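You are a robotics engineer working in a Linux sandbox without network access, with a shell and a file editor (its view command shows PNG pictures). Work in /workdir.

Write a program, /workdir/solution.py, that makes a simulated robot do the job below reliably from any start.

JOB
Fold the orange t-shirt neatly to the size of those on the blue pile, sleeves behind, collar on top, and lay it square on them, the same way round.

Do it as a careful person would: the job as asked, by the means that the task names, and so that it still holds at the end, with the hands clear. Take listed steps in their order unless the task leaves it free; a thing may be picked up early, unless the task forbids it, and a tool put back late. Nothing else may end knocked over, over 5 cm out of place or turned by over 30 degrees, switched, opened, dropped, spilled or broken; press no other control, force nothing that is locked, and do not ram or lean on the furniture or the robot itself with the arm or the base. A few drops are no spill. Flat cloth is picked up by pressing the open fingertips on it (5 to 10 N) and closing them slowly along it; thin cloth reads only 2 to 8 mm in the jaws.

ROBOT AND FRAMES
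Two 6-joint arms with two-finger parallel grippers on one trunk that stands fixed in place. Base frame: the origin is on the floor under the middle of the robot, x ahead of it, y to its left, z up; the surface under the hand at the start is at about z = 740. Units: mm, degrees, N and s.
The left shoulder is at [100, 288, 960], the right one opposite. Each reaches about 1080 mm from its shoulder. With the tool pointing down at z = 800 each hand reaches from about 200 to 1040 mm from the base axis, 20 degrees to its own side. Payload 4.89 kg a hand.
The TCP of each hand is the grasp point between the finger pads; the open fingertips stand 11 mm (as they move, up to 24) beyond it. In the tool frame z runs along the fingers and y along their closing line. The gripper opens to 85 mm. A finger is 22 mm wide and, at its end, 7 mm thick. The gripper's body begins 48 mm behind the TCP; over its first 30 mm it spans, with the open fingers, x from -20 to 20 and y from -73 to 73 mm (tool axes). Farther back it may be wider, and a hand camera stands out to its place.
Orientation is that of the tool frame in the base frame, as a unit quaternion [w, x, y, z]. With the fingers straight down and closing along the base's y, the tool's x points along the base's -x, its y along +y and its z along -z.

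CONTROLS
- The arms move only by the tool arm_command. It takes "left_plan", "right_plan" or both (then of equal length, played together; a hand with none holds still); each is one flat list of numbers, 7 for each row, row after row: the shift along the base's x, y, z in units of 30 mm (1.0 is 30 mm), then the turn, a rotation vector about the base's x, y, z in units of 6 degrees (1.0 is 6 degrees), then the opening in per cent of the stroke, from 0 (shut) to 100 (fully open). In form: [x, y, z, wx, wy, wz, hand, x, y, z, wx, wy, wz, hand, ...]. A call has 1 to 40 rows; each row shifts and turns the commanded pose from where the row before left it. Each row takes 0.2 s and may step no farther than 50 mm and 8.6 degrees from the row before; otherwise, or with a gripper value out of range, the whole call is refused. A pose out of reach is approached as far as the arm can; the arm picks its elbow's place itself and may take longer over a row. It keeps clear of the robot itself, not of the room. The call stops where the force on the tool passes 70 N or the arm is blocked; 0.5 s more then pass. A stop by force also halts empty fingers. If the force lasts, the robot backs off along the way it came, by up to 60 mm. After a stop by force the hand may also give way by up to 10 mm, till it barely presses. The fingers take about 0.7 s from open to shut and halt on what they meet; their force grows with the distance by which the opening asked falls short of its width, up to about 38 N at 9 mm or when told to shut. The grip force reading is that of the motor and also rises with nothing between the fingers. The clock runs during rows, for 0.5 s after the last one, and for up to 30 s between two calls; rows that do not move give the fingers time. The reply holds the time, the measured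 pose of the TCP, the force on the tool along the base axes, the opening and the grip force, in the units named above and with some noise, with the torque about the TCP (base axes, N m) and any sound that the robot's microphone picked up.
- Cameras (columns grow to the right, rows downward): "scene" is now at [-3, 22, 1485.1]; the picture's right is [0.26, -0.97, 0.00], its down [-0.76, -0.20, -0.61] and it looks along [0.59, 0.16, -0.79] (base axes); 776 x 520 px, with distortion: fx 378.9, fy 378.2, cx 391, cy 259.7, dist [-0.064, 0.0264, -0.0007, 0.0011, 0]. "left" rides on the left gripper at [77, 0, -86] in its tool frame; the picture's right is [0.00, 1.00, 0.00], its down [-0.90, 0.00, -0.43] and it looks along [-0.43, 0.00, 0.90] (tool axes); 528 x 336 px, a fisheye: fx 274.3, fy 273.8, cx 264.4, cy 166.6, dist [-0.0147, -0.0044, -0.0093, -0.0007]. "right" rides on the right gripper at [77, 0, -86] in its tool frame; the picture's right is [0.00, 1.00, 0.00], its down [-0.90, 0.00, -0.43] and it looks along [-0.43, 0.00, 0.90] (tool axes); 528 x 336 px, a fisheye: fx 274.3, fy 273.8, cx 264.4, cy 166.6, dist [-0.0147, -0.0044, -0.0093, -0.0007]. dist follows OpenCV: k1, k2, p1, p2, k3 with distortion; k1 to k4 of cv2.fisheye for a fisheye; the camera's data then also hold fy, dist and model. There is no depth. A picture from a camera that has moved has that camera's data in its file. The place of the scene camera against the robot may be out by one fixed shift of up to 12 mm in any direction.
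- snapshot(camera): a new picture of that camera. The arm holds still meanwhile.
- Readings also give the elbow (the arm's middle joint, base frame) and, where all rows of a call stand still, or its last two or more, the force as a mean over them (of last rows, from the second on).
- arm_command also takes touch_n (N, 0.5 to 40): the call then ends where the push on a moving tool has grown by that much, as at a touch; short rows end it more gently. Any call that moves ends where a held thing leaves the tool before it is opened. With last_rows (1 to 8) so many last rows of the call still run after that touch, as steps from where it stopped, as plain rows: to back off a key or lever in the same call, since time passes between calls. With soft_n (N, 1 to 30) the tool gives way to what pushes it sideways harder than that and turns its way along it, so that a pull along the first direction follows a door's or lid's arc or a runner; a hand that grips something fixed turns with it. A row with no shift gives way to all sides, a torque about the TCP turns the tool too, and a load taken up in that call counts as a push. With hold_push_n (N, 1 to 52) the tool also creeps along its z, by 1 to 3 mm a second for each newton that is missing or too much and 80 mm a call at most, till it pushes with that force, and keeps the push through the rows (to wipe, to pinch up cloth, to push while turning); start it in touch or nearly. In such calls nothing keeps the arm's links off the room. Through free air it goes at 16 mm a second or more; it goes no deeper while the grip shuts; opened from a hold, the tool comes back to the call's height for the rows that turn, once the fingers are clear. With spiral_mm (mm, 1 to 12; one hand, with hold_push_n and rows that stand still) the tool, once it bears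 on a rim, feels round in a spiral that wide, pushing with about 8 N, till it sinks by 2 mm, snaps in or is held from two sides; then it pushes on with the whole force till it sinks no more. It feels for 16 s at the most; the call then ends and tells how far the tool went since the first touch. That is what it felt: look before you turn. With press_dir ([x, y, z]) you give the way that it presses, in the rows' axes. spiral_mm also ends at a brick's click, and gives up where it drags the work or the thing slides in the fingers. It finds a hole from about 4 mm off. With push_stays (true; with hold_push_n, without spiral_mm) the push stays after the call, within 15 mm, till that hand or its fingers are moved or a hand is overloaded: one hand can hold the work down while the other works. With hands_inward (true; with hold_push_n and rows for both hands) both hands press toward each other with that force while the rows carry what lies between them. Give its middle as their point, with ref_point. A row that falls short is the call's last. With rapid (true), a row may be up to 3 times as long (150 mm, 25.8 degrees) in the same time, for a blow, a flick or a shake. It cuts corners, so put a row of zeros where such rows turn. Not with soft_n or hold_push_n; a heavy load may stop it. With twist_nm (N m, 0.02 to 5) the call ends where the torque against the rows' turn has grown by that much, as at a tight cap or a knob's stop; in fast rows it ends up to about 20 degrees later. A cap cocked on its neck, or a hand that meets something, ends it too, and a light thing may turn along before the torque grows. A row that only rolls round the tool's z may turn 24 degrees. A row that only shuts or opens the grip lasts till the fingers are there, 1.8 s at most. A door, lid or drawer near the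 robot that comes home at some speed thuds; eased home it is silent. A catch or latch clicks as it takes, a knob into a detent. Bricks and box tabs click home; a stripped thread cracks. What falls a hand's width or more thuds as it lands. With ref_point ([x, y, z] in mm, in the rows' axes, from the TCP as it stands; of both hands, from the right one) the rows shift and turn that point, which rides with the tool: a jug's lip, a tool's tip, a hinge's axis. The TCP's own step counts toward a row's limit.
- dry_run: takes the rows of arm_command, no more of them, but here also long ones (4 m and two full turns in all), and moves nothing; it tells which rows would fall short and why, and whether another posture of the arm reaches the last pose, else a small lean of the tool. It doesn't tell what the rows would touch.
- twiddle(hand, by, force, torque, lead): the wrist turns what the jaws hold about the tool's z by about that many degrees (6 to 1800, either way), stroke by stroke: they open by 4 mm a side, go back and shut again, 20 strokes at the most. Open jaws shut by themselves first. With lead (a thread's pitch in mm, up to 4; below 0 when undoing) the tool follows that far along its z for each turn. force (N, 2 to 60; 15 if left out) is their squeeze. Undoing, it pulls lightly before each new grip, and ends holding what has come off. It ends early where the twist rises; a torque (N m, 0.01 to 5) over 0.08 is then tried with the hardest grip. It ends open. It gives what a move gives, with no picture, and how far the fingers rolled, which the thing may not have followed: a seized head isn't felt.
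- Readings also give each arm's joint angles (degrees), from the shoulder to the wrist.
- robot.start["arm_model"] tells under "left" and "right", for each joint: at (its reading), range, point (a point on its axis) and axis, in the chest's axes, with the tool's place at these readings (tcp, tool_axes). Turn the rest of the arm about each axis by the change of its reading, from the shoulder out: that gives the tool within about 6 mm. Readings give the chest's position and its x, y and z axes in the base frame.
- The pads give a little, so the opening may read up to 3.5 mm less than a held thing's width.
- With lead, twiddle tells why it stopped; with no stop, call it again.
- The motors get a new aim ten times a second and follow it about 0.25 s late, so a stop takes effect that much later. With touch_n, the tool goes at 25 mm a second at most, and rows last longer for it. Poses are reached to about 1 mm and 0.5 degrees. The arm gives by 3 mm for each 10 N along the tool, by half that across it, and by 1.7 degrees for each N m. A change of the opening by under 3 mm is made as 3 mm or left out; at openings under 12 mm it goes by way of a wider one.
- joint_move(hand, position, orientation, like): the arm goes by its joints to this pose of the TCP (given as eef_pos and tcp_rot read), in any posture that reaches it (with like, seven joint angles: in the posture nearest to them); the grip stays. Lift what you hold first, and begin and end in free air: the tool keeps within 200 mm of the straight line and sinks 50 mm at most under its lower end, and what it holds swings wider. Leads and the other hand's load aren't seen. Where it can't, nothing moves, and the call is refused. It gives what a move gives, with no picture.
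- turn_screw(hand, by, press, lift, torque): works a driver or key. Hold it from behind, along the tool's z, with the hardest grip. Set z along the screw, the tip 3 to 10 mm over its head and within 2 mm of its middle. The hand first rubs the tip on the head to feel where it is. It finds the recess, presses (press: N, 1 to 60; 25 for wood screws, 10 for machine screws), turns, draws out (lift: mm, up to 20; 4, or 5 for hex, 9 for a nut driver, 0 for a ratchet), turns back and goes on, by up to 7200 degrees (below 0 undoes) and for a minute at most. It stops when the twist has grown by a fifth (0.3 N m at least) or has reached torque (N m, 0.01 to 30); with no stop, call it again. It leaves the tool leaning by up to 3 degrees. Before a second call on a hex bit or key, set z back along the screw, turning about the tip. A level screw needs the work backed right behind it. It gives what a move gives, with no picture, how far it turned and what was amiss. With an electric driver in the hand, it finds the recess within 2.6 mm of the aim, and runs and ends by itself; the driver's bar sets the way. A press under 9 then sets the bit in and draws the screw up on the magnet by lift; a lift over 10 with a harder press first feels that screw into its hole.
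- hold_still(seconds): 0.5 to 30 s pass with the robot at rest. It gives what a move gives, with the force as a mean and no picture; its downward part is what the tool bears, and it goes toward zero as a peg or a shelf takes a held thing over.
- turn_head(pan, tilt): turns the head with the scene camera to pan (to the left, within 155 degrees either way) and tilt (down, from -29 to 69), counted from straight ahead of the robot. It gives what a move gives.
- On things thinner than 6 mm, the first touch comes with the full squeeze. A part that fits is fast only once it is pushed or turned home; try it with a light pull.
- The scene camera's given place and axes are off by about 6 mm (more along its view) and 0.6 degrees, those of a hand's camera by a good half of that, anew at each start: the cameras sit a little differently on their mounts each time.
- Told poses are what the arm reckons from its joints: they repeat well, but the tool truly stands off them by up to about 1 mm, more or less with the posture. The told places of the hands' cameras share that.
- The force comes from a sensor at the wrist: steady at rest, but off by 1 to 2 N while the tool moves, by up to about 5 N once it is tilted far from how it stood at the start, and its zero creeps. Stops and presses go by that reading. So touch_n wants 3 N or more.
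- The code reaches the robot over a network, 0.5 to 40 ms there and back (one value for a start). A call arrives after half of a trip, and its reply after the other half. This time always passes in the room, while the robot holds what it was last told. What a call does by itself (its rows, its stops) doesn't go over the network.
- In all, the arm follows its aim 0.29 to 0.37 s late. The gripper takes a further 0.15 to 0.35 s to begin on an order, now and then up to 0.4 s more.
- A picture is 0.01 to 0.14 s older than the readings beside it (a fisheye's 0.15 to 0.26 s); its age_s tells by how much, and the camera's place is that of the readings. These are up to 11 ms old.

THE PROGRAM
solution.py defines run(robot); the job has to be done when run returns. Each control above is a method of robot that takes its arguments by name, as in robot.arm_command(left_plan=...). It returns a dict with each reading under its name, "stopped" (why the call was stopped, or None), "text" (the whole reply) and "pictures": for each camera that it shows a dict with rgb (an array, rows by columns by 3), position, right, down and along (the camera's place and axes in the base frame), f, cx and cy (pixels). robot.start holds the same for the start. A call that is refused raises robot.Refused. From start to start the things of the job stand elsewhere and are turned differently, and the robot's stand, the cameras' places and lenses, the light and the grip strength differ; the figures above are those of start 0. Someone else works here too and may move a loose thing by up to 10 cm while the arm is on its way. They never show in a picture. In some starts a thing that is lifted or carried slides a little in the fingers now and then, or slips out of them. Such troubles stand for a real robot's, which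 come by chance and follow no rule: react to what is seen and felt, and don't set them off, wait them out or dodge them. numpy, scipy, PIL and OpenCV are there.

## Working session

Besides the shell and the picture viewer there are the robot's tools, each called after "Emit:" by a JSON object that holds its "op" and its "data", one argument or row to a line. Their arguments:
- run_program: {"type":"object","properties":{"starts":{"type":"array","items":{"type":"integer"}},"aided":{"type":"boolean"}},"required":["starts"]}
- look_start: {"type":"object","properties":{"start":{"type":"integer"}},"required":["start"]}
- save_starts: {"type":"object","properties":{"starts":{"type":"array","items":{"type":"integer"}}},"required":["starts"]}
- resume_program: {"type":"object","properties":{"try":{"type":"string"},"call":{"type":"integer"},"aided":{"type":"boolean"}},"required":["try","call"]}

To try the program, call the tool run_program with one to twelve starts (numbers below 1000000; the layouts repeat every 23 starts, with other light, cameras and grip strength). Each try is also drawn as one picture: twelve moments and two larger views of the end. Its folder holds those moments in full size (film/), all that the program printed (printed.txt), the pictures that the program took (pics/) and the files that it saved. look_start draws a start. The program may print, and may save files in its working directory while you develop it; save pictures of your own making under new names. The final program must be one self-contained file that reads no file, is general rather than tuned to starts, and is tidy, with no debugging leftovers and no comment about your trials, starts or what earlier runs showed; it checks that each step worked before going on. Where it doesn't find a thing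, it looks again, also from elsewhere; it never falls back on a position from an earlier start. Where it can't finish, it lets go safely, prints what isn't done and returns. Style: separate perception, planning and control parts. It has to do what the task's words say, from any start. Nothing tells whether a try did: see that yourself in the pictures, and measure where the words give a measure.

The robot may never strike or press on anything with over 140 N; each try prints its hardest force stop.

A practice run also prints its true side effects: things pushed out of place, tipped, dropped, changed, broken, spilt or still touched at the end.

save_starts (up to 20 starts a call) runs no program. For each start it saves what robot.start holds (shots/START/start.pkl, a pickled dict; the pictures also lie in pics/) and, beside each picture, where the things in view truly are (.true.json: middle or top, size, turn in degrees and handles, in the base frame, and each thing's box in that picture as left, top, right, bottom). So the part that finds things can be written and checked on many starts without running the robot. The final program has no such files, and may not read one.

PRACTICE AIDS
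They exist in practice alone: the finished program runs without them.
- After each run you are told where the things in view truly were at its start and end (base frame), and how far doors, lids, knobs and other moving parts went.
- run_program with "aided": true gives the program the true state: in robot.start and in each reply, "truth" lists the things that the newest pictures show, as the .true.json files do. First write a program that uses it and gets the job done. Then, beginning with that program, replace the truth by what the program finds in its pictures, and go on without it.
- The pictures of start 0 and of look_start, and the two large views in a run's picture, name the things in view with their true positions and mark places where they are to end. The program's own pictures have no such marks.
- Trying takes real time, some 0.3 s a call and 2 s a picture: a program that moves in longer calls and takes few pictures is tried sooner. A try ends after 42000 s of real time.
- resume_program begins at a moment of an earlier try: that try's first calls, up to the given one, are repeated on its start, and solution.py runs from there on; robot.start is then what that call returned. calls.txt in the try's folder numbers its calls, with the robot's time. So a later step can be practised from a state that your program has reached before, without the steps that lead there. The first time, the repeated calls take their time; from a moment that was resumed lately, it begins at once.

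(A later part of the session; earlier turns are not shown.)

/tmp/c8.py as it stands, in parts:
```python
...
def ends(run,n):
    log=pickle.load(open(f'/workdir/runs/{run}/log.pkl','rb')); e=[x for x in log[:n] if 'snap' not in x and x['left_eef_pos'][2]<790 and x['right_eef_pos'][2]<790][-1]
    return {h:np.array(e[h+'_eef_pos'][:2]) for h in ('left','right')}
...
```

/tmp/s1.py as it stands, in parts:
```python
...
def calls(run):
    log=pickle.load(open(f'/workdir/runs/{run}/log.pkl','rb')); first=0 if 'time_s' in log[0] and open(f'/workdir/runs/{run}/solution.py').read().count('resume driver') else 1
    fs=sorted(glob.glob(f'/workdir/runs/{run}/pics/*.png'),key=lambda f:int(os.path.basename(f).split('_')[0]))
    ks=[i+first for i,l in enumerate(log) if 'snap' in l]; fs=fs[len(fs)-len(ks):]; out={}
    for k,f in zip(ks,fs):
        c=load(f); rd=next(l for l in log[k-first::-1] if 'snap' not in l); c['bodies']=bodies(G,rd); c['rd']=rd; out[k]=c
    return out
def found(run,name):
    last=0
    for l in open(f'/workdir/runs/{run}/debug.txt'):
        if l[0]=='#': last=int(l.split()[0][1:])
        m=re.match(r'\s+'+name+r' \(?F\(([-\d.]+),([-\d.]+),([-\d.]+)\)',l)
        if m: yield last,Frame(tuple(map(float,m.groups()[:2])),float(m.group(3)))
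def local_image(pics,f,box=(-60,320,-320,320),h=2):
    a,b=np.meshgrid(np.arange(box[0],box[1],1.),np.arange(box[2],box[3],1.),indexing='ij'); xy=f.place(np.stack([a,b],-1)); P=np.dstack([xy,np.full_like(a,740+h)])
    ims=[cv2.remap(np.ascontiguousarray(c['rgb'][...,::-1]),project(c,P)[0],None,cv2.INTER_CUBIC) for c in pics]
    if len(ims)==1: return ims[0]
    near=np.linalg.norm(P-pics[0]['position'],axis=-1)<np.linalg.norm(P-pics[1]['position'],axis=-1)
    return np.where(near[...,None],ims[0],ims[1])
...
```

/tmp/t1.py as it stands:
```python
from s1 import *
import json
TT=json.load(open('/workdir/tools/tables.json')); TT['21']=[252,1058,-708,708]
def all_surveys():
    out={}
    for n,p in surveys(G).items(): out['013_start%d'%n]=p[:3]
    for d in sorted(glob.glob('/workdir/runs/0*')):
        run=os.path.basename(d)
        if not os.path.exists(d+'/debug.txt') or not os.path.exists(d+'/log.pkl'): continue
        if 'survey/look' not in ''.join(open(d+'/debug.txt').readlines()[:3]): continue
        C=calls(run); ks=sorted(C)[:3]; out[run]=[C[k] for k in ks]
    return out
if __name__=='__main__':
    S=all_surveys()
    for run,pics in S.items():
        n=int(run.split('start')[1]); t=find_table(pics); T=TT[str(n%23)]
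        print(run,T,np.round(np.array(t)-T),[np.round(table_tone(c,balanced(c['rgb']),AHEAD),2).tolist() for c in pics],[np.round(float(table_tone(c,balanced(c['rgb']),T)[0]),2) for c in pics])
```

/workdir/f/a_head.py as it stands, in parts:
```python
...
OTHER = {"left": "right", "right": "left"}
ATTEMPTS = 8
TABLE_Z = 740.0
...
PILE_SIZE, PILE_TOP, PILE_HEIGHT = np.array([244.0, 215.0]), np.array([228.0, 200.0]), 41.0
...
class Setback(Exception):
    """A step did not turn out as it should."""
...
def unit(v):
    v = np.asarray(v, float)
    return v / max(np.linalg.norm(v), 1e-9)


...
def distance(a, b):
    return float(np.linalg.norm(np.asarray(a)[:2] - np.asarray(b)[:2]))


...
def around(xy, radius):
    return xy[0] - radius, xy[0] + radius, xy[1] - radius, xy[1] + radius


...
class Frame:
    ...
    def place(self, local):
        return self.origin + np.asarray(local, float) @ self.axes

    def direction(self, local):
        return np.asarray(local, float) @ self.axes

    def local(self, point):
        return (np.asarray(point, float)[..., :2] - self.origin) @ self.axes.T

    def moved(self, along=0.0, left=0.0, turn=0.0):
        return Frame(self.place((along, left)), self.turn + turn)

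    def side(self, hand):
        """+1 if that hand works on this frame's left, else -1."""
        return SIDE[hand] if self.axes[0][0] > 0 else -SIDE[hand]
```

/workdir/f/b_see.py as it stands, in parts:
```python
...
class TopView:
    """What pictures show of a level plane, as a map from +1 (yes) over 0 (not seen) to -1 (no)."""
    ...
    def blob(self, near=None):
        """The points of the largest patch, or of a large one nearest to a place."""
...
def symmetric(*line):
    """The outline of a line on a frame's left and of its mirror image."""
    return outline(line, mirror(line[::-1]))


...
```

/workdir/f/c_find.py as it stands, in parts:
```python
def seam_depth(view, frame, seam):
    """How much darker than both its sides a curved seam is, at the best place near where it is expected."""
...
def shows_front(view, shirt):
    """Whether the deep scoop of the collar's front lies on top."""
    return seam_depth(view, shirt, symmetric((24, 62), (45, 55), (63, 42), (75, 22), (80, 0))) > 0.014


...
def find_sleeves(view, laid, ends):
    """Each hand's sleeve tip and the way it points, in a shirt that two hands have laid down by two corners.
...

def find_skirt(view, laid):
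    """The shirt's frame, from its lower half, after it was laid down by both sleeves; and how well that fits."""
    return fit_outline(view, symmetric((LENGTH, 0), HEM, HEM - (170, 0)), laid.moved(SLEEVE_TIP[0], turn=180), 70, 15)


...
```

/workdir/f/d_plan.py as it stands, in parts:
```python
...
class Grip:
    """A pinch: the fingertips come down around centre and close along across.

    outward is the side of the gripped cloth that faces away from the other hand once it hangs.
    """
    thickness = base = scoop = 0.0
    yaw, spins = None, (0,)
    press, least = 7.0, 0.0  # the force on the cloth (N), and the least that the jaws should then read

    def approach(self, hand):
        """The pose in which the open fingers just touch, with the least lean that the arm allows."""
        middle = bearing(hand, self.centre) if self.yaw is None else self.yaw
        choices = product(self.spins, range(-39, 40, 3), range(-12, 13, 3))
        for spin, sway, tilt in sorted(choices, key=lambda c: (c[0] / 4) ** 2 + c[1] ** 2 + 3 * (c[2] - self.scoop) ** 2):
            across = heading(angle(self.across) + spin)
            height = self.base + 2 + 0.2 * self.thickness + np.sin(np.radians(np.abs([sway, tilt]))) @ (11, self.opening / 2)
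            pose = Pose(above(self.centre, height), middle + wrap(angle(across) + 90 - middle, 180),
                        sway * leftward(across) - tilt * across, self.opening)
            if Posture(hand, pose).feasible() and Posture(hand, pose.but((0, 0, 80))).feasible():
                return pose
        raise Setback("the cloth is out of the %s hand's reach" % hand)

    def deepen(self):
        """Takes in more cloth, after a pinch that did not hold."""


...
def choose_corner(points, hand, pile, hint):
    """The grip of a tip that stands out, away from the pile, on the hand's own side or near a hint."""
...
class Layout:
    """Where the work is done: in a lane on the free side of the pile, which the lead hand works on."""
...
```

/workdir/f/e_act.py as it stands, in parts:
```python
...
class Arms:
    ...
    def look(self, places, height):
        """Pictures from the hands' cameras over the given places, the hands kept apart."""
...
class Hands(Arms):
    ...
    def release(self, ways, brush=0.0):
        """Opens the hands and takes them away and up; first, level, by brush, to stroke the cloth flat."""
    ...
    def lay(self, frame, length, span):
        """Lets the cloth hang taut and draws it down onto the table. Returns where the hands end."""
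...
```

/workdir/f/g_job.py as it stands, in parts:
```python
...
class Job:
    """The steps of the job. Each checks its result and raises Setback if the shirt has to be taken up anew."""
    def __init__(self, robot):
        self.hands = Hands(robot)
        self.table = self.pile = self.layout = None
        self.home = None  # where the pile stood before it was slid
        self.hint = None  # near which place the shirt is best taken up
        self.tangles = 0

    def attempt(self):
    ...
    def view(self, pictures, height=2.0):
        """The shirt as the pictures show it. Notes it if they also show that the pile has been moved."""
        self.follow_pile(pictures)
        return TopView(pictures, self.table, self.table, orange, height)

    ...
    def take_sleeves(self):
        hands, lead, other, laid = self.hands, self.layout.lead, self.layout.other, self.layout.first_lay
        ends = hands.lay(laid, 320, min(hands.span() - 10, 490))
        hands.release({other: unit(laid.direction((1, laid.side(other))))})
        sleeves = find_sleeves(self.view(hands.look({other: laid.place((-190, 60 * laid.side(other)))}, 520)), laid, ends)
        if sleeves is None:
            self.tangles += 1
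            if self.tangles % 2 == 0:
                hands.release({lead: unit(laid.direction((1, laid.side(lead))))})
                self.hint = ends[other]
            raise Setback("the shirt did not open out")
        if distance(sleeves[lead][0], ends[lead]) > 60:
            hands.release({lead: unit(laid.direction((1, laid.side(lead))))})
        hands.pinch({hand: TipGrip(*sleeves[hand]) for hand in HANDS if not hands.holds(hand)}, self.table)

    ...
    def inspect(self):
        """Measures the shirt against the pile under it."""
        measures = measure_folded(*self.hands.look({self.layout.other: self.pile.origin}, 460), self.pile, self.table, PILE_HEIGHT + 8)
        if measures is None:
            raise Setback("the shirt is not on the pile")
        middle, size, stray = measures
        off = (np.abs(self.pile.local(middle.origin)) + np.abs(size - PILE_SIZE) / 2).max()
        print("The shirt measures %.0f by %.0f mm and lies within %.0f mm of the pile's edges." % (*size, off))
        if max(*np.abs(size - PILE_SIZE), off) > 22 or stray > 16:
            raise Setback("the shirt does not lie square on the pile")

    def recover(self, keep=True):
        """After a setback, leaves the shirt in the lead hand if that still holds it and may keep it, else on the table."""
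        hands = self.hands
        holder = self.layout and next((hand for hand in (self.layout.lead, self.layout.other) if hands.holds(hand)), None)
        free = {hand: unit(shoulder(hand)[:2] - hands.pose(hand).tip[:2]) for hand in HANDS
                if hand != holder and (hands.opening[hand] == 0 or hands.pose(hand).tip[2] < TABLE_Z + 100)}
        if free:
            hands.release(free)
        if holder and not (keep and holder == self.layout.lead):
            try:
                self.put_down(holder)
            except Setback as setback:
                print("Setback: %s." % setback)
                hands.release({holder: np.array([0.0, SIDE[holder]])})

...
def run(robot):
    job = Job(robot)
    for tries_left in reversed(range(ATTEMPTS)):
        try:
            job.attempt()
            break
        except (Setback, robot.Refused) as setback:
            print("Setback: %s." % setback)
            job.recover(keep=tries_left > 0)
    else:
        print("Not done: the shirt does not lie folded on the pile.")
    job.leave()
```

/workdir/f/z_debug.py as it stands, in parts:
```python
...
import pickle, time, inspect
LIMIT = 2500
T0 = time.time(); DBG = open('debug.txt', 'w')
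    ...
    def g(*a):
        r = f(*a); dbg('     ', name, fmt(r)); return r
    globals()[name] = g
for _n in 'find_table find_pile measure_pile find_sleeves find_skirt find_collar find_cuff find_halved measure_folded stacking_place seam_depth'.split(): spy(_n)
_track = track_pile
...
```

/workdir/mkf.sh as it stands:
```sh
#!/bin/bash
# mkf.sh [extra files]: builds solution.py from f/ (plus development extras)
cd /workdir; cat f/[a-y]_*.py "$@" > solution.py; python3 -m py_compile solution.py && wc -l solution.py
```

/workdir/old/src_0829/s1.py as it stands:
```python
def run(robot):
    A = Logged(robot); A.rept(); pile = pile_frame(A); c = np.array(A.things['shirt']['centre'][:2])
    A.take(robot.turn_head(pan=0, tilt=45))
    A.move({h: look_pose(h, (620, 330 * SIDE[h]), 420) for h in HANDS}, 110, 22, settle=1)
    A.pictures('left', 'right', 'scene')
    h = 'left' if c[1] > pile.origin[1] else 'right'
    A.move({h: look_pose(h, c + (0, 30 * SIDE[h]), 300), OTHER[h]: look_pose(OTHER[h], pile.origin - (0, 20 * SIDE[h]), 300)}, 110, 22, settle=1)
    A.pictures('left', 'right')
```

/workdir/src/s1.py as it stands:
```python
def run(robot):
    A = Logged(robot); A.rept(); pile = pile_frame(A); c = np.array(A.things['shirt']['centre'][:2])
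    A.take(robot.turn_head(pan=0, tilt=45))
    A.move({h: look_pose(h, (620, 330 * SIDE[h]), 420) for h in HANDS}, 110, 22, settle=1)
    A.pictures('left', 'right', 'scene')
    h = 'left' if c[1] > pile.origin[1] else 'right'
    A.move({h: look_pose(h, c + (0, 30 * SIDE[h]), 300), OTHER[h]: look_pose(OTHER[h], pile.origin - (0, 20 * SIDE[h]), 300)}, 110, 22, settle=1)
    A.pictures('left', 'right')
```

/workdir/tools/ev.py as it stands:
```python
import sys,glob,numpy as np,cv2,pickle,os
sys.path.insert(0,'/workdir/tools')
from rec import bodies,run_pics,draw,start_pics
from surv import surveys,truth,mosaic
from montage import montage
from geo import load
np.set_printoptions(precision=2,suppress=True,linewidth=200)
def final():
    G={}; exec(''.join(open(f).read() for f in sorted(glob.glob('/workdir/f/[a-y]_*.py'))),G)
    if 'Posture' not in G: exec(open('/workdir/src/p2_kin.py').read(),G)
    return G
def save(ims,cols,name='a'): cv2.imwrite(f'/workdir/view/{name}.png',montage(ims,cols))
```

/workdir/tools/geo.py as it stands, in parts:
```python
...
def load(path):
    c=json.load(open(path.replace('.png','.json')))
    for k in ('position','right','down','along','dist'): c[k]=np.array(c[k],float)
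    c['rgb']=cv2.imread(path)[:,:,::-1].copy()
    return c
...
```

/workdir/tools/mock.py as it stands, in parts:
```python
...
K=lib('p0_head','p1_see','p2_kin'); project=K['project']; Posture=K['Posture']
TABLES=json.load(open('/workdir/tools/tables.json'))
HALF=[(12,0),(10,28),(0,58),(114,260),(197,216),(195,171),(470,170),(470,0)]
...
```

View /workdir/view/a.png

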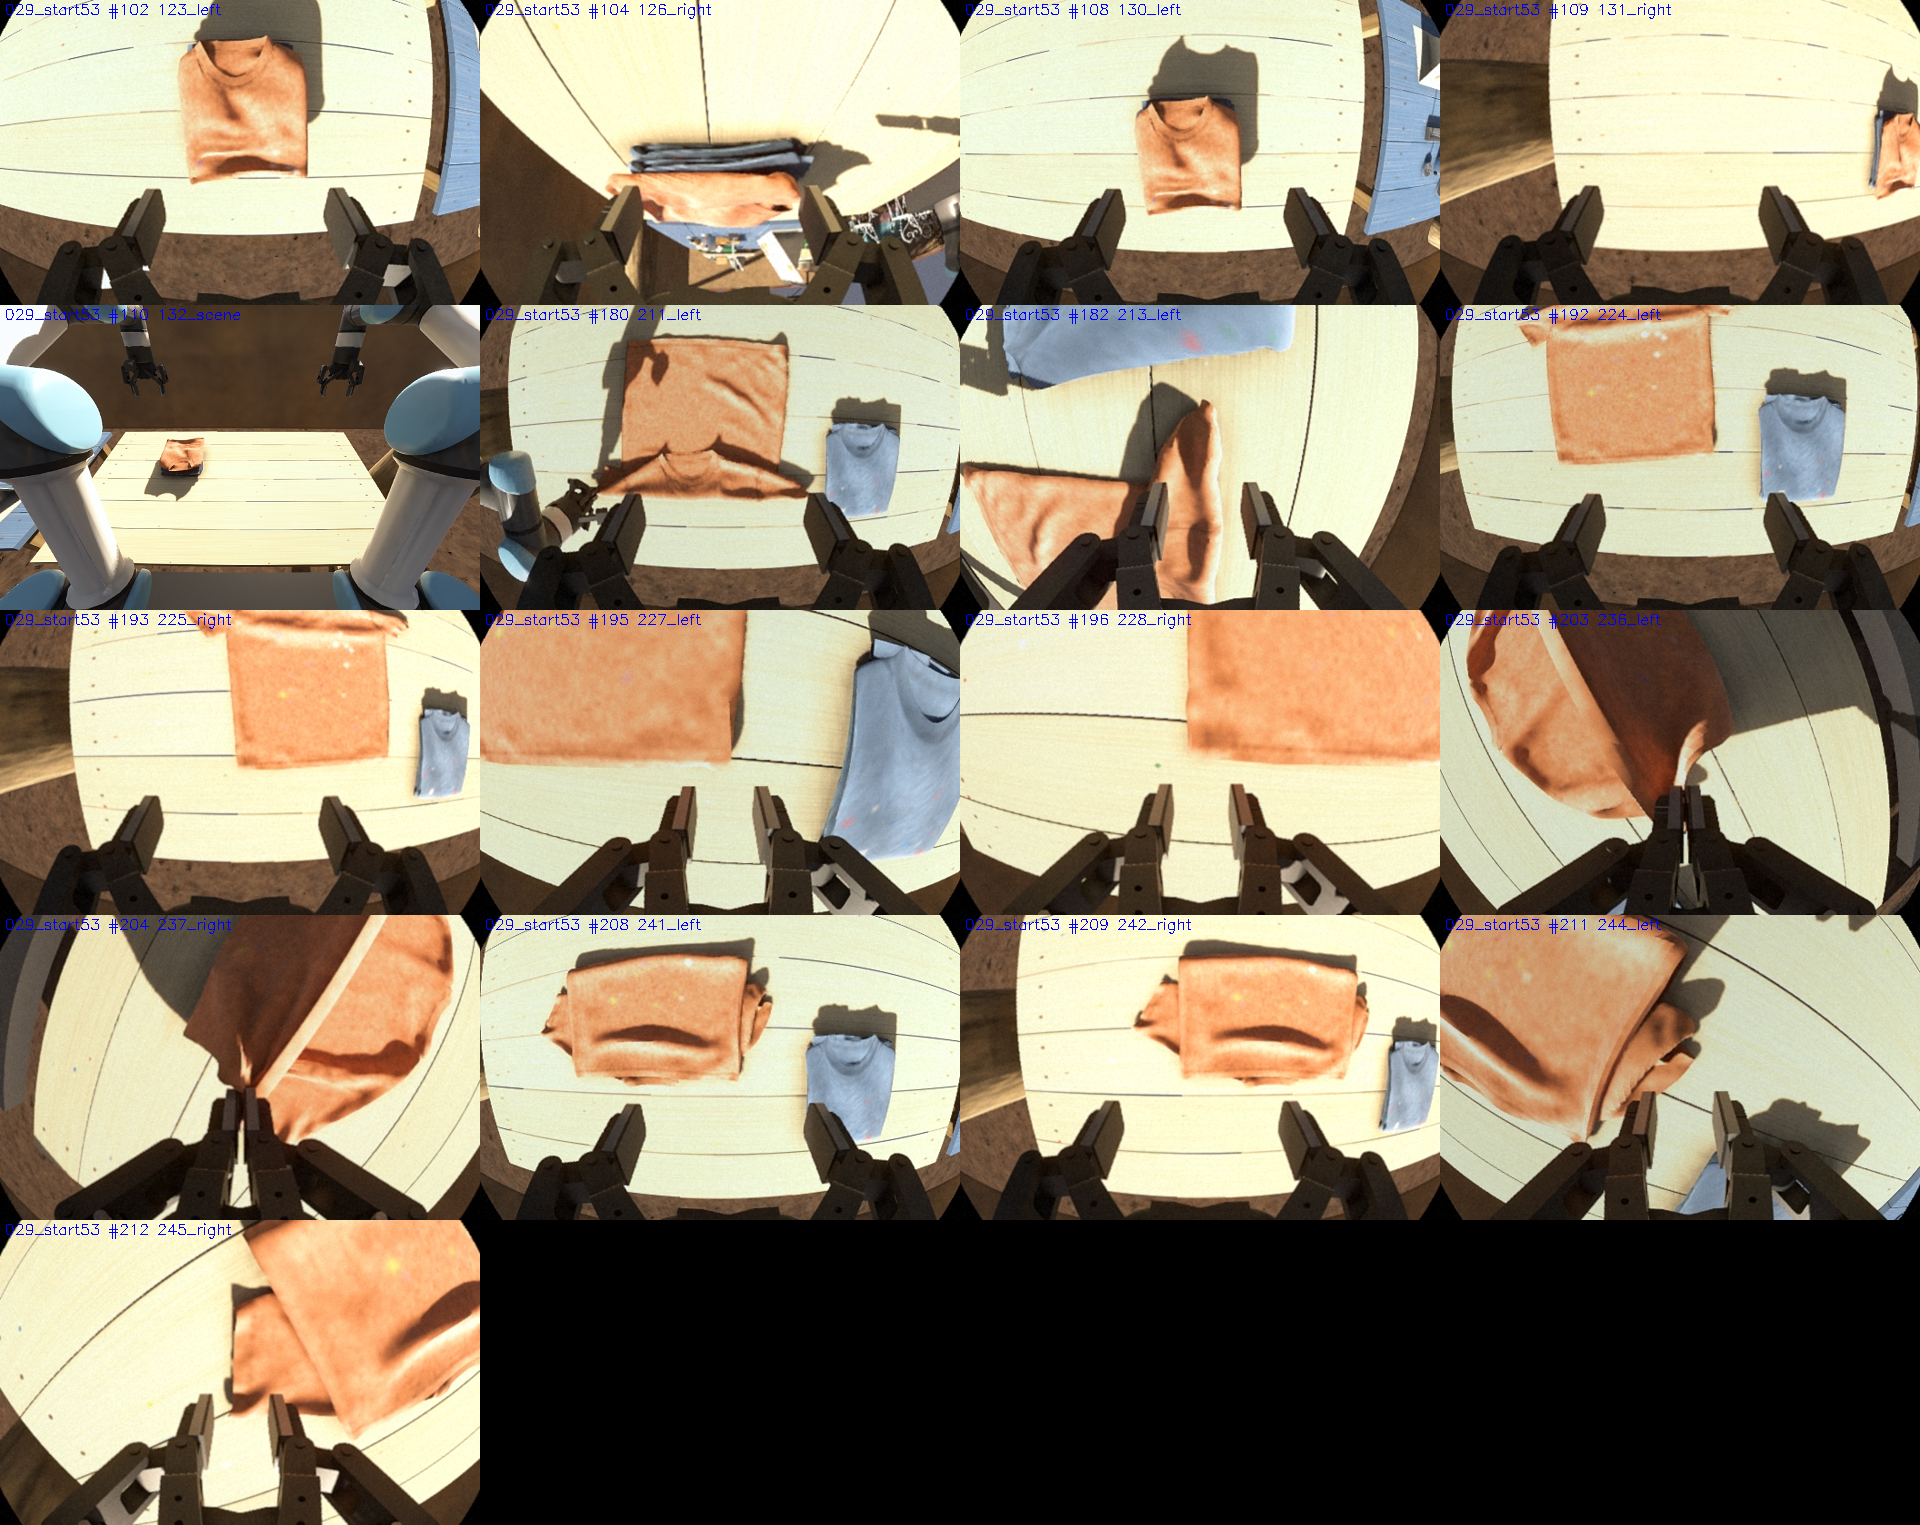

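```bash
cd /tmp && cat > t6.py <<'E'
import glob,re,collections,os
W=collections.defaultdict(list)
for d in sorted(glob.glob('/workdir/runs/02[2-9]*')):
    if not os.path.exists(d+'/debug.txt'): continue
    L=[l for l in open(d+'/debug.txt') if l[0]=='#']
    for a,b in zip(L,L[1:]):
        wa,wb=[list(map(float,re.findall(r' w([-\d.]+)',x))) for x in (a,b)]
        for x,y in zip(wa,wb):
            if x>20 and y<14: W[b.split()[1]].append(y); 
            if x>20 and y<1.7: print(os.path.basename(d),b[:170].strip())
for k,v in W.items(): print(k,sorted(v))
E
python3 t6.py
```

```text
022_start34 #31 take_sleeves/pinch t45.7 W971  | [433,240,754] y-90 l0 F[0.5,-0.5,-0.2] w3.7 | [409,-236,743] y90 l0 F[1.1,-0.7,8.1] w1.6
024_start47 #32 take_sleeves/pinch t48.8 W853  | [478,527,755] y-90 l0 F[0.8,0.0,0.1] w4.8 | [440,27,740] y90 l0 F[-0.3,0.2,0.1] w0.0
024_start47 #53 take_sleeves/pinch t85.3 W1743  | [478,521,754] y-90 l0 F[0.8,-0.3,0.0] w4.8 | [449,34,743] y90 l0 F[1.5,0.2,6.6] w0.0
024_start47 #80 take_sleeves/pinch t136.4 W3079  | [478,521,754] y-90 l0 F[0.7,0.0,0.1] w4.8 | [448,33,744] y90 l0 F[1.0,-0.6,7.0] w0.0
029_start52 #60 take_sleeves/pinch t98.6 W2568  | [425,298,754] y-90 l0 F[-0.2,-0.4,-0.1] w4.8 | [425,-129,740] y90 l0 F[0.0,-0.3,0.5] w0.0
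029_start53 #61 take_cuffs/pinch t87.0 W1748  | [564,146,746] y16 l1 F[-1.0,0.1,10.7] w1.5 | [542,-272,743] y-30 l0 F[1.1,0.6,6.4] w2.7
029_start53 #214 take_cuffs/pinch t324.3 W6132  | [554,120,745] y27 l0 F[0.8,-0.9,8.8] w0.9 | [557,-317,743] y-31 l0 F[-0.1,0.3,6.5] w2.7
take_corner/pinch [2.7, 2.8, 3.0, 3.2, 3.2, 3.6, 3.6, 3.9, 4.0, 4.1, 4.1, 4.1, 4.1, 4.1, 4.4, 4.4, 4.4, 4.5, 4.8, 5.2, 5.3, 5.3, 5.3, 5.3, 5.5, 5.5, 5.8, 6.4, 6.4, 6.4, 6.5, 6.8, 6.8, 7.2, 7.2]
take_opposite_corner/pinch [2.6, 2.7, 3.2, 3.2, 3.5, 3.6, 3.6, 3.6, 3.6, 3.8, 4.0, 4.0, 4.1, 4.1, 4.1, 4.1, 4.1, 4.4, 4.4, 4.4, 4.4, 4.4, 4.4, 4.5, 4.5, 4.5, 4.7, 4.8, 4.8, 4.8, 4.8, 5.1, 5.3, 5.6, 5.6, 5.6, 5.6, 6.0, 6.0, 6.1, 6.4, 6.5, 6.5, 6.8]
take_sleeves/pinch [0.0, 0.0, 0.0, 0.0, 1.6, 2.4, 3.2, 3.2, 3.5, 3.6, 3.8, 4.0, 4.0, 4.1, 4.1, 4.1, 4.1, 4.1, 4.2, 4.4, 4.4, 4.4, 4.5, 4.7, 4.7, 4.8, 5.2, 5.2, 5.2, 6.8]
take_hem/pinch [1.9, 2.0, 2.2, 2.3, 2.3, 2.3, 2.3, 2.3, 2.3, 2.4, 2.4, 2.4, 2.4, 2.4, 2.4, 2.4, 2.4, 2.4, 2.4, 2.4, 2.4, 2.4, 2.4, 2.4, 2.4, 2.5, 2.6, 2.6, 2.7, 2.7, 2.7, 2.8, 2.8, 2.8, 2.8, 2.8, 2.9, 3.1, 3.2, 3.2, 3.2, 3.2, 3.2, 3.3, 3.5, 3.6, 3.6, 4.8, 4.8, 5.0]
take_cuffs/pinch [0.9, 1.5, 2.0, 2.0, 2.2, 2.3, 2.4, 2.6, 2.7, 2.7, 2.7, 2.7, 2.7, 2.8, 2.8, 2.8, 2.9, 2.9, 2.9, 2.9, 3.2, 3.2, 3.2, 3.2, 3.2, 3.2, 3.2, 3.2, 3.2, 3.2, 3.3, 3.4, 3.6, 3.6, 3.6, 3.6, 3.7, 5.1]
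stack/pinch [2.0, 2.6, 2.6, 3.1, 3.6, 3.6, 3.6, 3.9, 4.0, 4.0, 4.1, 4.1, 4.3, 4.3, 4.4, 4.4, 4.4, 4.4, 4.5, 4.5, 4.5, 4.8, 4.9, 5.2, 5.2, 5.3, 5.3, 5.3, 5.3, 5.6, 5.9, 6.1, 6.8, 6.8]
```

```bash
cd /workdir && grep -A6 "find_collar" runs/02[2-9]*/debug.txt | grep -E "seam_depth|find_collar" | sed 's/runs.//; s/debug.txt//' | paste - - | awk '{print $1,$3,$NF}' | column -t; cat /tmp/s9.py
```

```text
from s1 import *
rows=[]
def lines(run): return open(f'/workdir/runs/{run}/debug.txt').read().split('\n')
def rect(im,k,m,col): cv2.rectangle(im,(int(k*(160-107.5-m)),int(k*(170-122-m))),(int(k*(160+107.5+m)),int(k*(170+122+m))),col,1)
for run in sys.argv[1:]:
    C=calls(run); ims=[]; k=1.4
    kk,f=list(found(run,'find_halved'))[-1]; im=local_image([C[kk+1],C[kk+2]],f,(-70,390,-310,310)); im=cv2.resize(im,(641,476)); cv2.putText(im,run,(4,14),0,.5,(255,0,0)); ims.append(im)
    M=list(found(run,'measure_folded')); pile=list(found(run,'measure_pile'))[-1][1]
    for (kk,f),h in ((M[-2],12),((M[-1][0],pile),55)):
        im=cv2.resize(local_image([C[kk+1]],f,(-170,170,-160,160),h),None,fx=k,fy=k,interpolation=cv2.INTER_CUBIC); rect(im,k,0,(255,0,0))
        if h>20: rect(im,k,15,(0,200,0))
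        ims.append(im)
    ims.append(cv2.resize(C[max(C)]['rgb'][20:320,100:428,::-1],(520,476),interpolation=cv2.INTER_CUBIC))
    rows.append(np.hstack(ims))
cv2.imwrite('/workdir/view/a.png',np.vstack(rows))bash: column: command not found
```

```bash
cd /tmp && cat > t7.py <<'E'
from s1 import *
import json
TT=json.load(open('/workdir/tools/tables.json'))
ims=[]
for d in sorted(glob.glob('/workdir/runs/02[2-9]*')):
    run=os.path.basename(d)
    if not os.path.exists(d+'/debug.txt'): continue
    txt=open(d+'/debug.txt').read()
    print(run,re.findall(r'find_collar \(F\([^)]*\),([\d.]+)\)\n(?:#.*\n)*\s+seam_depth (\S+)',txt),end=' ')
    L=txt.split('\n'); C=None
    for i,l in enumerate(L):
        if 'The shirt measures' in l:
            C=C or calls(run); j=max(k for k in range(i) if 'measure_folded' in L[k]); k=int(L[max(k for k in range(j) if L[k][:1]=='#')].split()[0][1:])+1
            f=[f for kk,f in found(run,'measure_folded') if kk==k-1][0]
            v=TopView([C[k]],around(f.origin,250),None,orange,PILE_HEIGHT+15,1.5)
            collar = symmetric((-105, 62), (-85, 56), (-72, 48), (-64, 40), (-50, 30), (-44, 15), (-43, 0))
            scoop=symmetric((24, 62), (45, 55), (63, 42), (75, 22), (80, 0))
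            print('| final %.3f %.3f rev %.3f'%(seam_depth(v,f,collar),seam_depth(v,f.moved(-122),scoop),seam_depth(v,f.moved(turn=180),collar)),end='')
            im=local_image([C[k]],f,(-150,150,-140,140),56); cv2.putText(im,run,(4,14),0,.5,(255,0,0)); ims.append(im)
    print()
save(ims,6)
E
python3 t7.py
```

```text
022_start26 [] 
022_start34 [('0.725', '-0.00528')] Traceback (most recent call last):
  File "/tmp/t7.py", line 13, in <module>
    C=C or calls(run); j=max(k for k in range(i) if 'measure_folded' in L[k]); k=int(L[max(k for k in range(j) if L[k][:1]=='#')].split()[0][1:])+1
                         ~~~^^^^^^^^^^^^^^^^^^^^^^^^^^^^^^^^^^^^^^^^^^^^^^^^^
ValueError: max() iterable argument is empty
```

View /workdir/view/a.png

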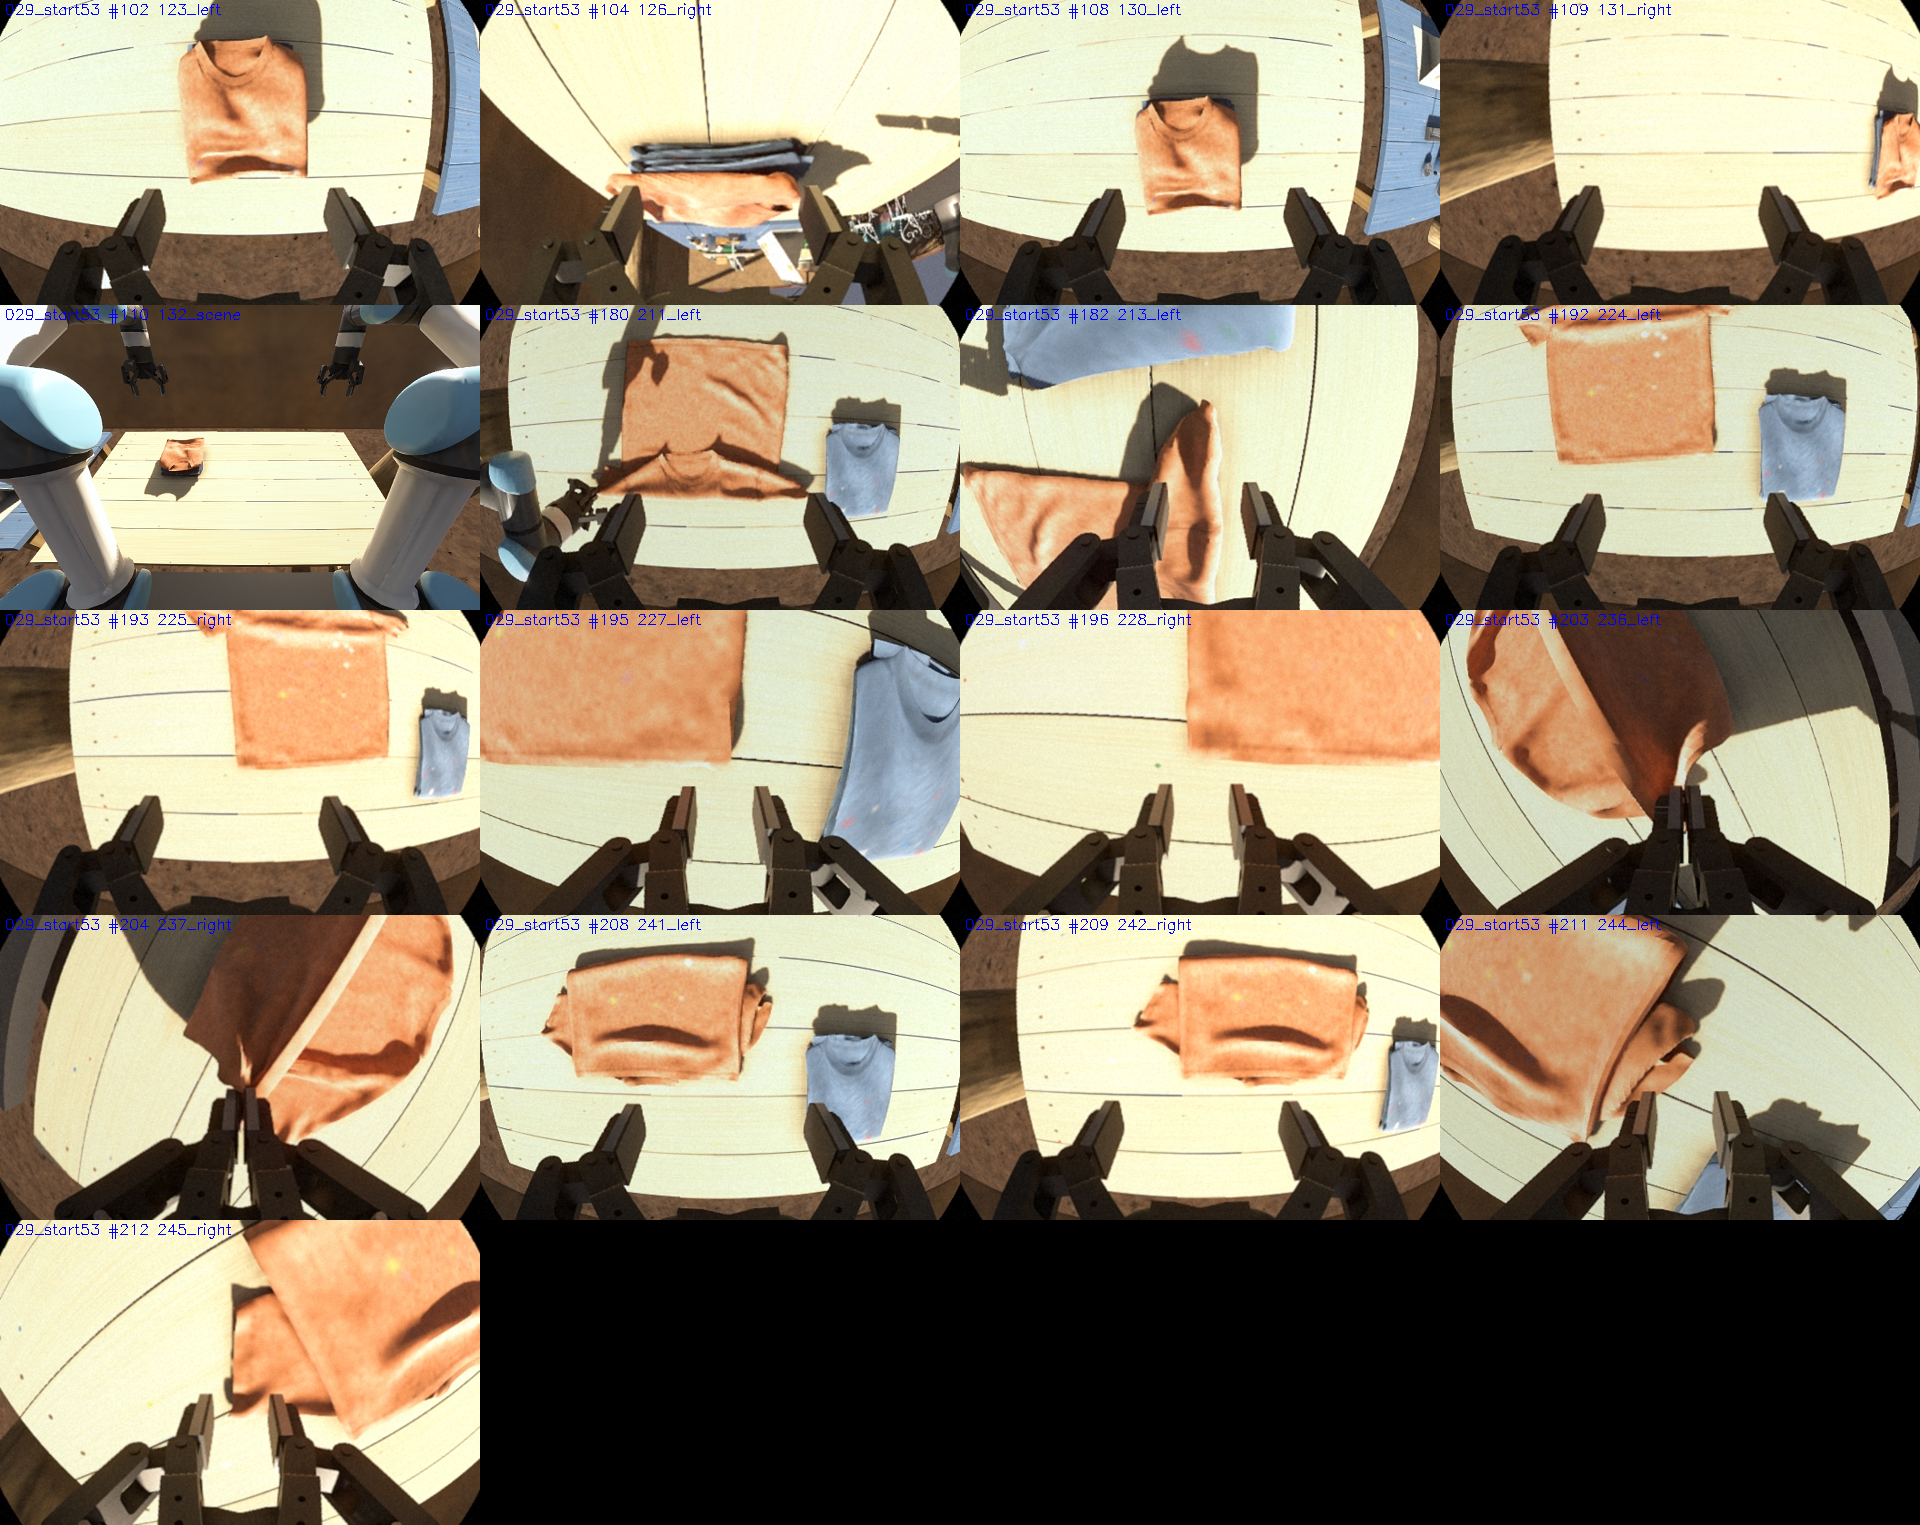

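```bash
cd /tmp && sed -i "s/if 'The shirt measures' in l:/if 'The shirt measures' in l and run>'027':/" t7.py && python3 t7.py
```

```text
022_start26 [] 
022_start34 [('0.725', '-0.00528')] 
023_start26 [('0.683', '-0.0281'), ('0.729', '-0.0231')] 
023_start30 [('0.787', '-0.0115')] 
024_start47 [] 
024_start50 [('0.753', '-0.00391')] 
026_start65 [('0.781', '-0.00117'), ('0.786', '-0.00758')] 
026_start70 [('0.697', '-0.0151'), ('0.715', '-0.00603')] 
027_start43 [('0.806', '-0.00431')] | final 0.036 0.024 rev -0.018
027_start59 [('0.771', '-0.0134')] | final 0.044 0.024 rev -0.011
028_start33 [('0.79', '-0.00654')] | final 0.010 0.012 rev -0.022
028_start44 [('0.79', '-0.00129')] | final 0.037 0.028 rev -0.017
028_start46 [('0.738', '-0.00901')] | final 0.017 0.019 rev -0.028
028_start49 [('0.75', '-0.000374')] | final 0.005 -0.007 rev -0.022
029_start37 [('0.695', '-0.017')] | final 0.024 0.045 rev -0.005
029_start38 [('0.806', '0.0365'), ('0.809', '-0.0068')] | final 0.033 0.009 rev -0.014
029_start39 [('0.698', '-0.00179')] | final 0.021 0.001 rev -0.019
029_start41 [('0.824', '-0.00154'), ('0.818', '0.0382'), ('0.829', '-0.00355')] | final 0.026 0.035 rev -0.012
029_start45 [('0.891', '-0.00266')] | final 0.029 0.001 rev -0.014
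029_start48 [] 
029_start52 [] 
029_start53 [('0.772', '-0.0041'), ('0.77', '-0.00588')] | final 0.035 0.016 rev -0.055
```

View /workdir/view/a.png

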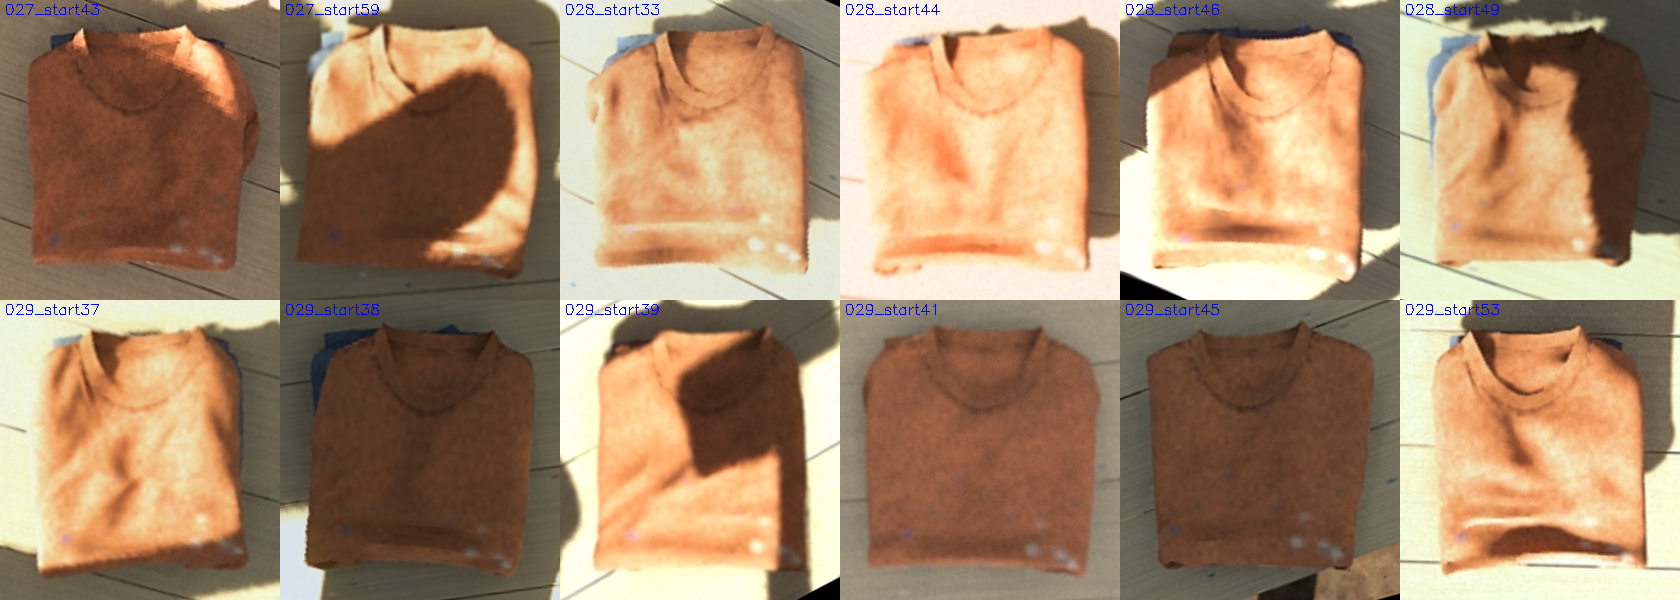

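```bash
cd /workdir && python3 - <<'E'
def sub(p,a,b):
    s=open(p).read(); assert s.count(a)==1,(p,a); open(p,'w').write(s.replace(a,b))
sub('f/g_job.py','''        sleeves = find_sleeves(self.view(hands.look({other: laid.place((-190, 60 * laid.side(other)))}, 520)), laid, ends)
        if sleeves is None:
            self.tangles += 1
            if self.tangles % 2 == 0:
                hands.release({lead: unit(laid.direction((1, laid.side(lead))))})
                self.hint = ends[other]
            raise Setback("the shirt did not open out")
        if distance(sleeves[lead][0], ends[lead]) > 60:
            hands.release({lead: unit(laid.direction((1, laid.side(lead))))})
''','''        view = self.view(hands.look({other: laid.place((-190, 60 * laid.side(other)))}, 520))
        sleeves = find_sleeves(view, laid, ends)
        if sleeves is None or distance(sleeves[lead][0], ends[lead]) > 60:
            hands.release({lead: unit(laid.direction((1, laid.side(lead))))})
        if sleeves is None:
            self.hint = find_trailing_corner(view, laid)
            raise Setback("the shirt did not open out")
''')
sub('f/g_job.py','''        self.tangles = 0
''','')
sub('f/g_job.py','''    job = Job(robot)
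''','''    job, last = Job(robot), None
''')
sub('f/g_job.py','''            job.recover(keep=tries_left > 0)
''','''            job.recover(keep=tries_left > 0 and str(setback) != last)
            last = str(setback)
''')
sub('f/g_job.py','def recover(self, keep=True):','def recover(self, keep):')
sub('f/c_find.py','''def find_skirt(view, laid):''','''def find_trailing_corner(view, laid):
    """The corner that hung lowest when the shirt was laid down, and so was in neither hand; None if it is not seen."""
    points = view.blob(laid.origin)
    return points[laid.local(points)[:, 0].argmin()] if len(points) else None


def find_skirt(view, laid):''')
sub('f/c_find.py','(80, 0))) > 0.014','(80, 0))) > 0.008')
sub('f/d_plan.py','press, least = 7.0, 0.0','press, least = 7.0, 1.2')
sub('f/a_head.py','ATTEMPTS = 8','ATTEMPTS = 10')
sub('f/z_debug.py',"find_sleeves find_skirt","find_sleeves find_trailing_corner find_skirt")
E
cd /tmp && cat > t8.py <<'E'
from t1 import *
ims=[]
for d in sorted(glob.glob('/workdir/runs/0[12]*')):
    run=os.path.basename(d)
    if not os.path.exists(d+'/debug.txt') or 'find_sleeves None' not in open(d+'/debug.txt').read(): continue
    L=open(d+'/debug.txt').read().split('\n'); C=calls(run); n=int(run.split('start')[1]); T=tuple(TT[str(n%23)]); pile=next(found(run,'measure_pile'))[1]; lay=Layout(T,pile)
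    for i,l in enumerate(L):
        if 'find_sleeves None' not in l: continue
        k=int(L[max(k for k in range(i) if L[k][:1]=='#')].split()[0][1:])+1
        t=[x for x in L[:i] if 'truth' in x][-1]; cs=np.array(json.loads(t.split()[1]))
        v=TopView([C[k]],T,T); h=find_trailing_corner(v,lay.first_lay); g=choose_corner(v.blob(),lay.lead,pile,h)
        print(run,k,h,g.centre,g.outward,dict(zip('H0 H1 S1 S0'.split(),[int(distance(c,g.centre)) for c in cs])))
E
python3 t8.py; cd /workdir; ./mkf.sh f/z_debug.py; cat tools/mock.py | head -30
```

```text
016_start8 153 [475. -11.] [496.47 -12.38] [-0.99  0.13] {'H0': 112, 'H1': 193, 'S1': 356, 'S0': 381}
021_start27 126 [921. -62.] [903.11 -51.16] [ 0.8 -0.6] {'H0': 137, 'H1': 358, 'S1': 18, 'S0': 430}
021_start30 59 [ 491. -115.] [ 510.66 -105.74] [-0.88 -0.47] {'H0': 347, 'H1': 55, 'S1': 352, 'S0': 19}
023_start26 26 [609. 357.] [588.91 356.13] [0.94 0.33] {'H0': 27, 'H1': 285, 'S1': 252, 'S0': 258}
028_start49 26 [639. 365.] [618.34 367.6 ] [0.97 0.23] {'H0': 26, 'H1': 243, 'S1': 305, 'S0': 255}
029_start37 135 [649.  41.] [628.21  39.49] [0.97 0.24] {'H0': 371, 'H1': 357, 'S1': 79, 'S0': 16}
029_start37 149 [643.  57.] [621.75  50.98] [0.97 0.25] {'H0': 361, 'H1': 348, 'S1': 78, 'S0': 18}
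029_start37 175 [685. -39.] [662.75 -35.97] [ 0.89 -0.46] {'H0': 271, 'H1': 17, 'S1': 250, 'S0': 148}
029_start37 188 [667. -33.] [642.02 -32.18] [ 0.89 -0.46] {'H0': 250, 'H1': 21, 'S1': 259, 'S0': 138}
029_start38 42 [629. -35.] [607.71 -38.57] [0.98 0.2 ] {'H0': 246, 'H1': 20, 'S1': 348, 'S0': 246}
029_start41 27 [592. -70.] [613.58 -68.24] [-1.   -0.03] {'H0': 16, 'H1': 319, 'S1': 274, 'S0': 282}
029_start41 40 [582. -82.] [603.3  -79.36] [-1.    0.02] {'H0': 22, 'H1': 324, 'S1': 297, 'S0': 276}
029_start41 66 [ 548. -116.] [ 569.66 -116.38] [-1.    0.02] {'H0': 24, 'H1': 313, 'S1': 299, 'S0': 379}
029_start41 80 [ 544. -118.] [ 565.75 -118.3 ] [-1.    0.01] {'H0': 21, 'H1': 315, 'S1': 299, 'S0': 382}
029_start53 142 [ 573. -147.] [ 595.41 -148.55] [-1.   -0.05] {'H0': 22, 'H1': 280, 'S1': 254, 'S0': 366}
029_start53 155 [ 571. -149.] [ 593.13 -149.83] [-1.   -0.06] {'H0': 21, 'H1': 283, 'S1': 257, 'S0': 367}
1386 solution.py
"""A cheap stand-in for the robot: mass-spring cloth, drawn pictures, reach and clearance checks."""
import sys,os,pickle,json,runpy,numpy as np,cv2,time
from scipy.spatial.transform import Rotation as Rot
from scipy.spatial import Delaunay
import scipy.sparse as sp
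sys.path.insert(0,'/workdir/tools')
from rec import lib
from montage import montage
K=lib('p0_head','p1_see','p2_kin'); project=K['project']; Posture=K['Posture']
TABLES=json.load(open('/workdir/tools/tables.json'))
HALF=[(12,0),(10,28),(0,58),(114,260),(197,216),(195,171),(470,170),(470,0)]
POLY=np.array(HALF+[(a,-b) for a,b in HALF[-2:0:-1]],np.float32)
def mesh(h=30):
    pts=[]
    for a,b in zip(POLY,np.roll(POLY,-1,0)):
        n=max(1,round(np.linalg.norm(b-a)/h)); pts+=[a+(b-a)*i/n for i in range(n)]
    for i,x in enumerate(np.arange(20,470,h*.87)):
        for y in np.arange(-9,10)*h+(i%2)*h/2:
            if cv2.pointPolygonTest(POLY,(float(x),float(y)),True)>h*.55: pts.append((x,y))
    pts=np.array(pts,float); T=Delaunay(pts).simplices
    T=np.array([t for t in T if cv2.pointPolygonTest(POLY,tuple(map(float,pts[t].mean(0))),True)>1])
    E=np.unique(np.sort(np.vstack([T[:,[0,1]],T[:,[1,2]],T[:,[0,2]]]),1),axis=0)
    return pts,T,E
REST,TRI,EDG=mesh(); L0=np.linalg.norm(REST[EDG[:,0]]-REST[EDG[:,1]],axis=1); N=len(REST)
D=sp.csr_matrix((np.r_[np.ones(len(EDG)),-np.ones(len(EDG))],(np.r_[np.arange(len(EDG)),np.arange(len(EDG))],EDG.T.ravel())),shape=(len(EDG),N)); DT=D.T.tocsr()
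def node(p): return int(np.argmin(np.linalg.norm(REST-p,axis=1)))
class Mock:
    class Refused(Exception): pass
    def __init__(s,n,slips=(),errors=1.):
        s.rng=np.random.default_rng(n); s.lay=n%23; s.slips=list(slips); s.issues=[]; s.film=[]; s.calls=0; s.awake=0; s.pics=0
```

```bash
cd /workdir && ./mkf.sh && (time (echo 0 7 19 21 | tr ' ' '\n' | EASY=1 xargs -P2 -I{} sh -c 'python3 tools/mock.py {} 2>&1 | tail -4 | cut -c1-250')); for r in runs/029_*; do echo $r $(stat -c %y $r/debug.txt | cut -c12-19) $(grep "^#" $r/debug.txt | tail -1 | awk '{print $4}'); done; sed -i 's/^LIMIT = 2500/LIMIT = 3600/' f/z_debug.py; ./mkf.sh f/z_debug.py
```

```text
1313 solution.py
The shirt measures 244 by 215 mm and lies within 0 mm of the pile's edges.
END 0 t124 awake87 pics28 along -111.0 88.0 across -99.0 162.0 neck [-56.  15.] issues 0 pile moved [0. 0.]
The shirt measures 244 by 215 mm and lies within 0 mm of the pile's edges.
END 7 t133 awake90 pics29 along -158.0 80.0 across -101.0 100.0 neck [-16.  55.] issues 0 pile moved [ 8. -0.]
The shirt measures 244 by 215 mm and lies within 0 mm of the pile's edges.
END 19 t141 awake94 pics29 along -117.0 59.0 across -247.0 77.0 neck [   3. -226.] issues 0 pile moved [-0.  2.]
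The shirt measures 244 by 215 mm and lies within 0 mm of the pile's edges.
END 21 t136 awake91 pics29 along -90.0 88.0 across -115.0 107.0 neck [-42. -16.] issues 0 pile moved [-2. -0.]
runs/029_start37 23:01:52 W6045
runs/029_start38 22:53:30 W5542
runs/029_start39 22:13:15 W3127
runs/029_start41 23:42:55 W8549
runs/029_start45 22:14:58 W3229
runs/029_start48 21:26:11 W156
runs/029_start52 22:44:51 W4837
runs/029_start53 23:09:27 W6500
1386 solution.py
real	0m19.827s
user	0m38.364s
sys	0m0.576s
```

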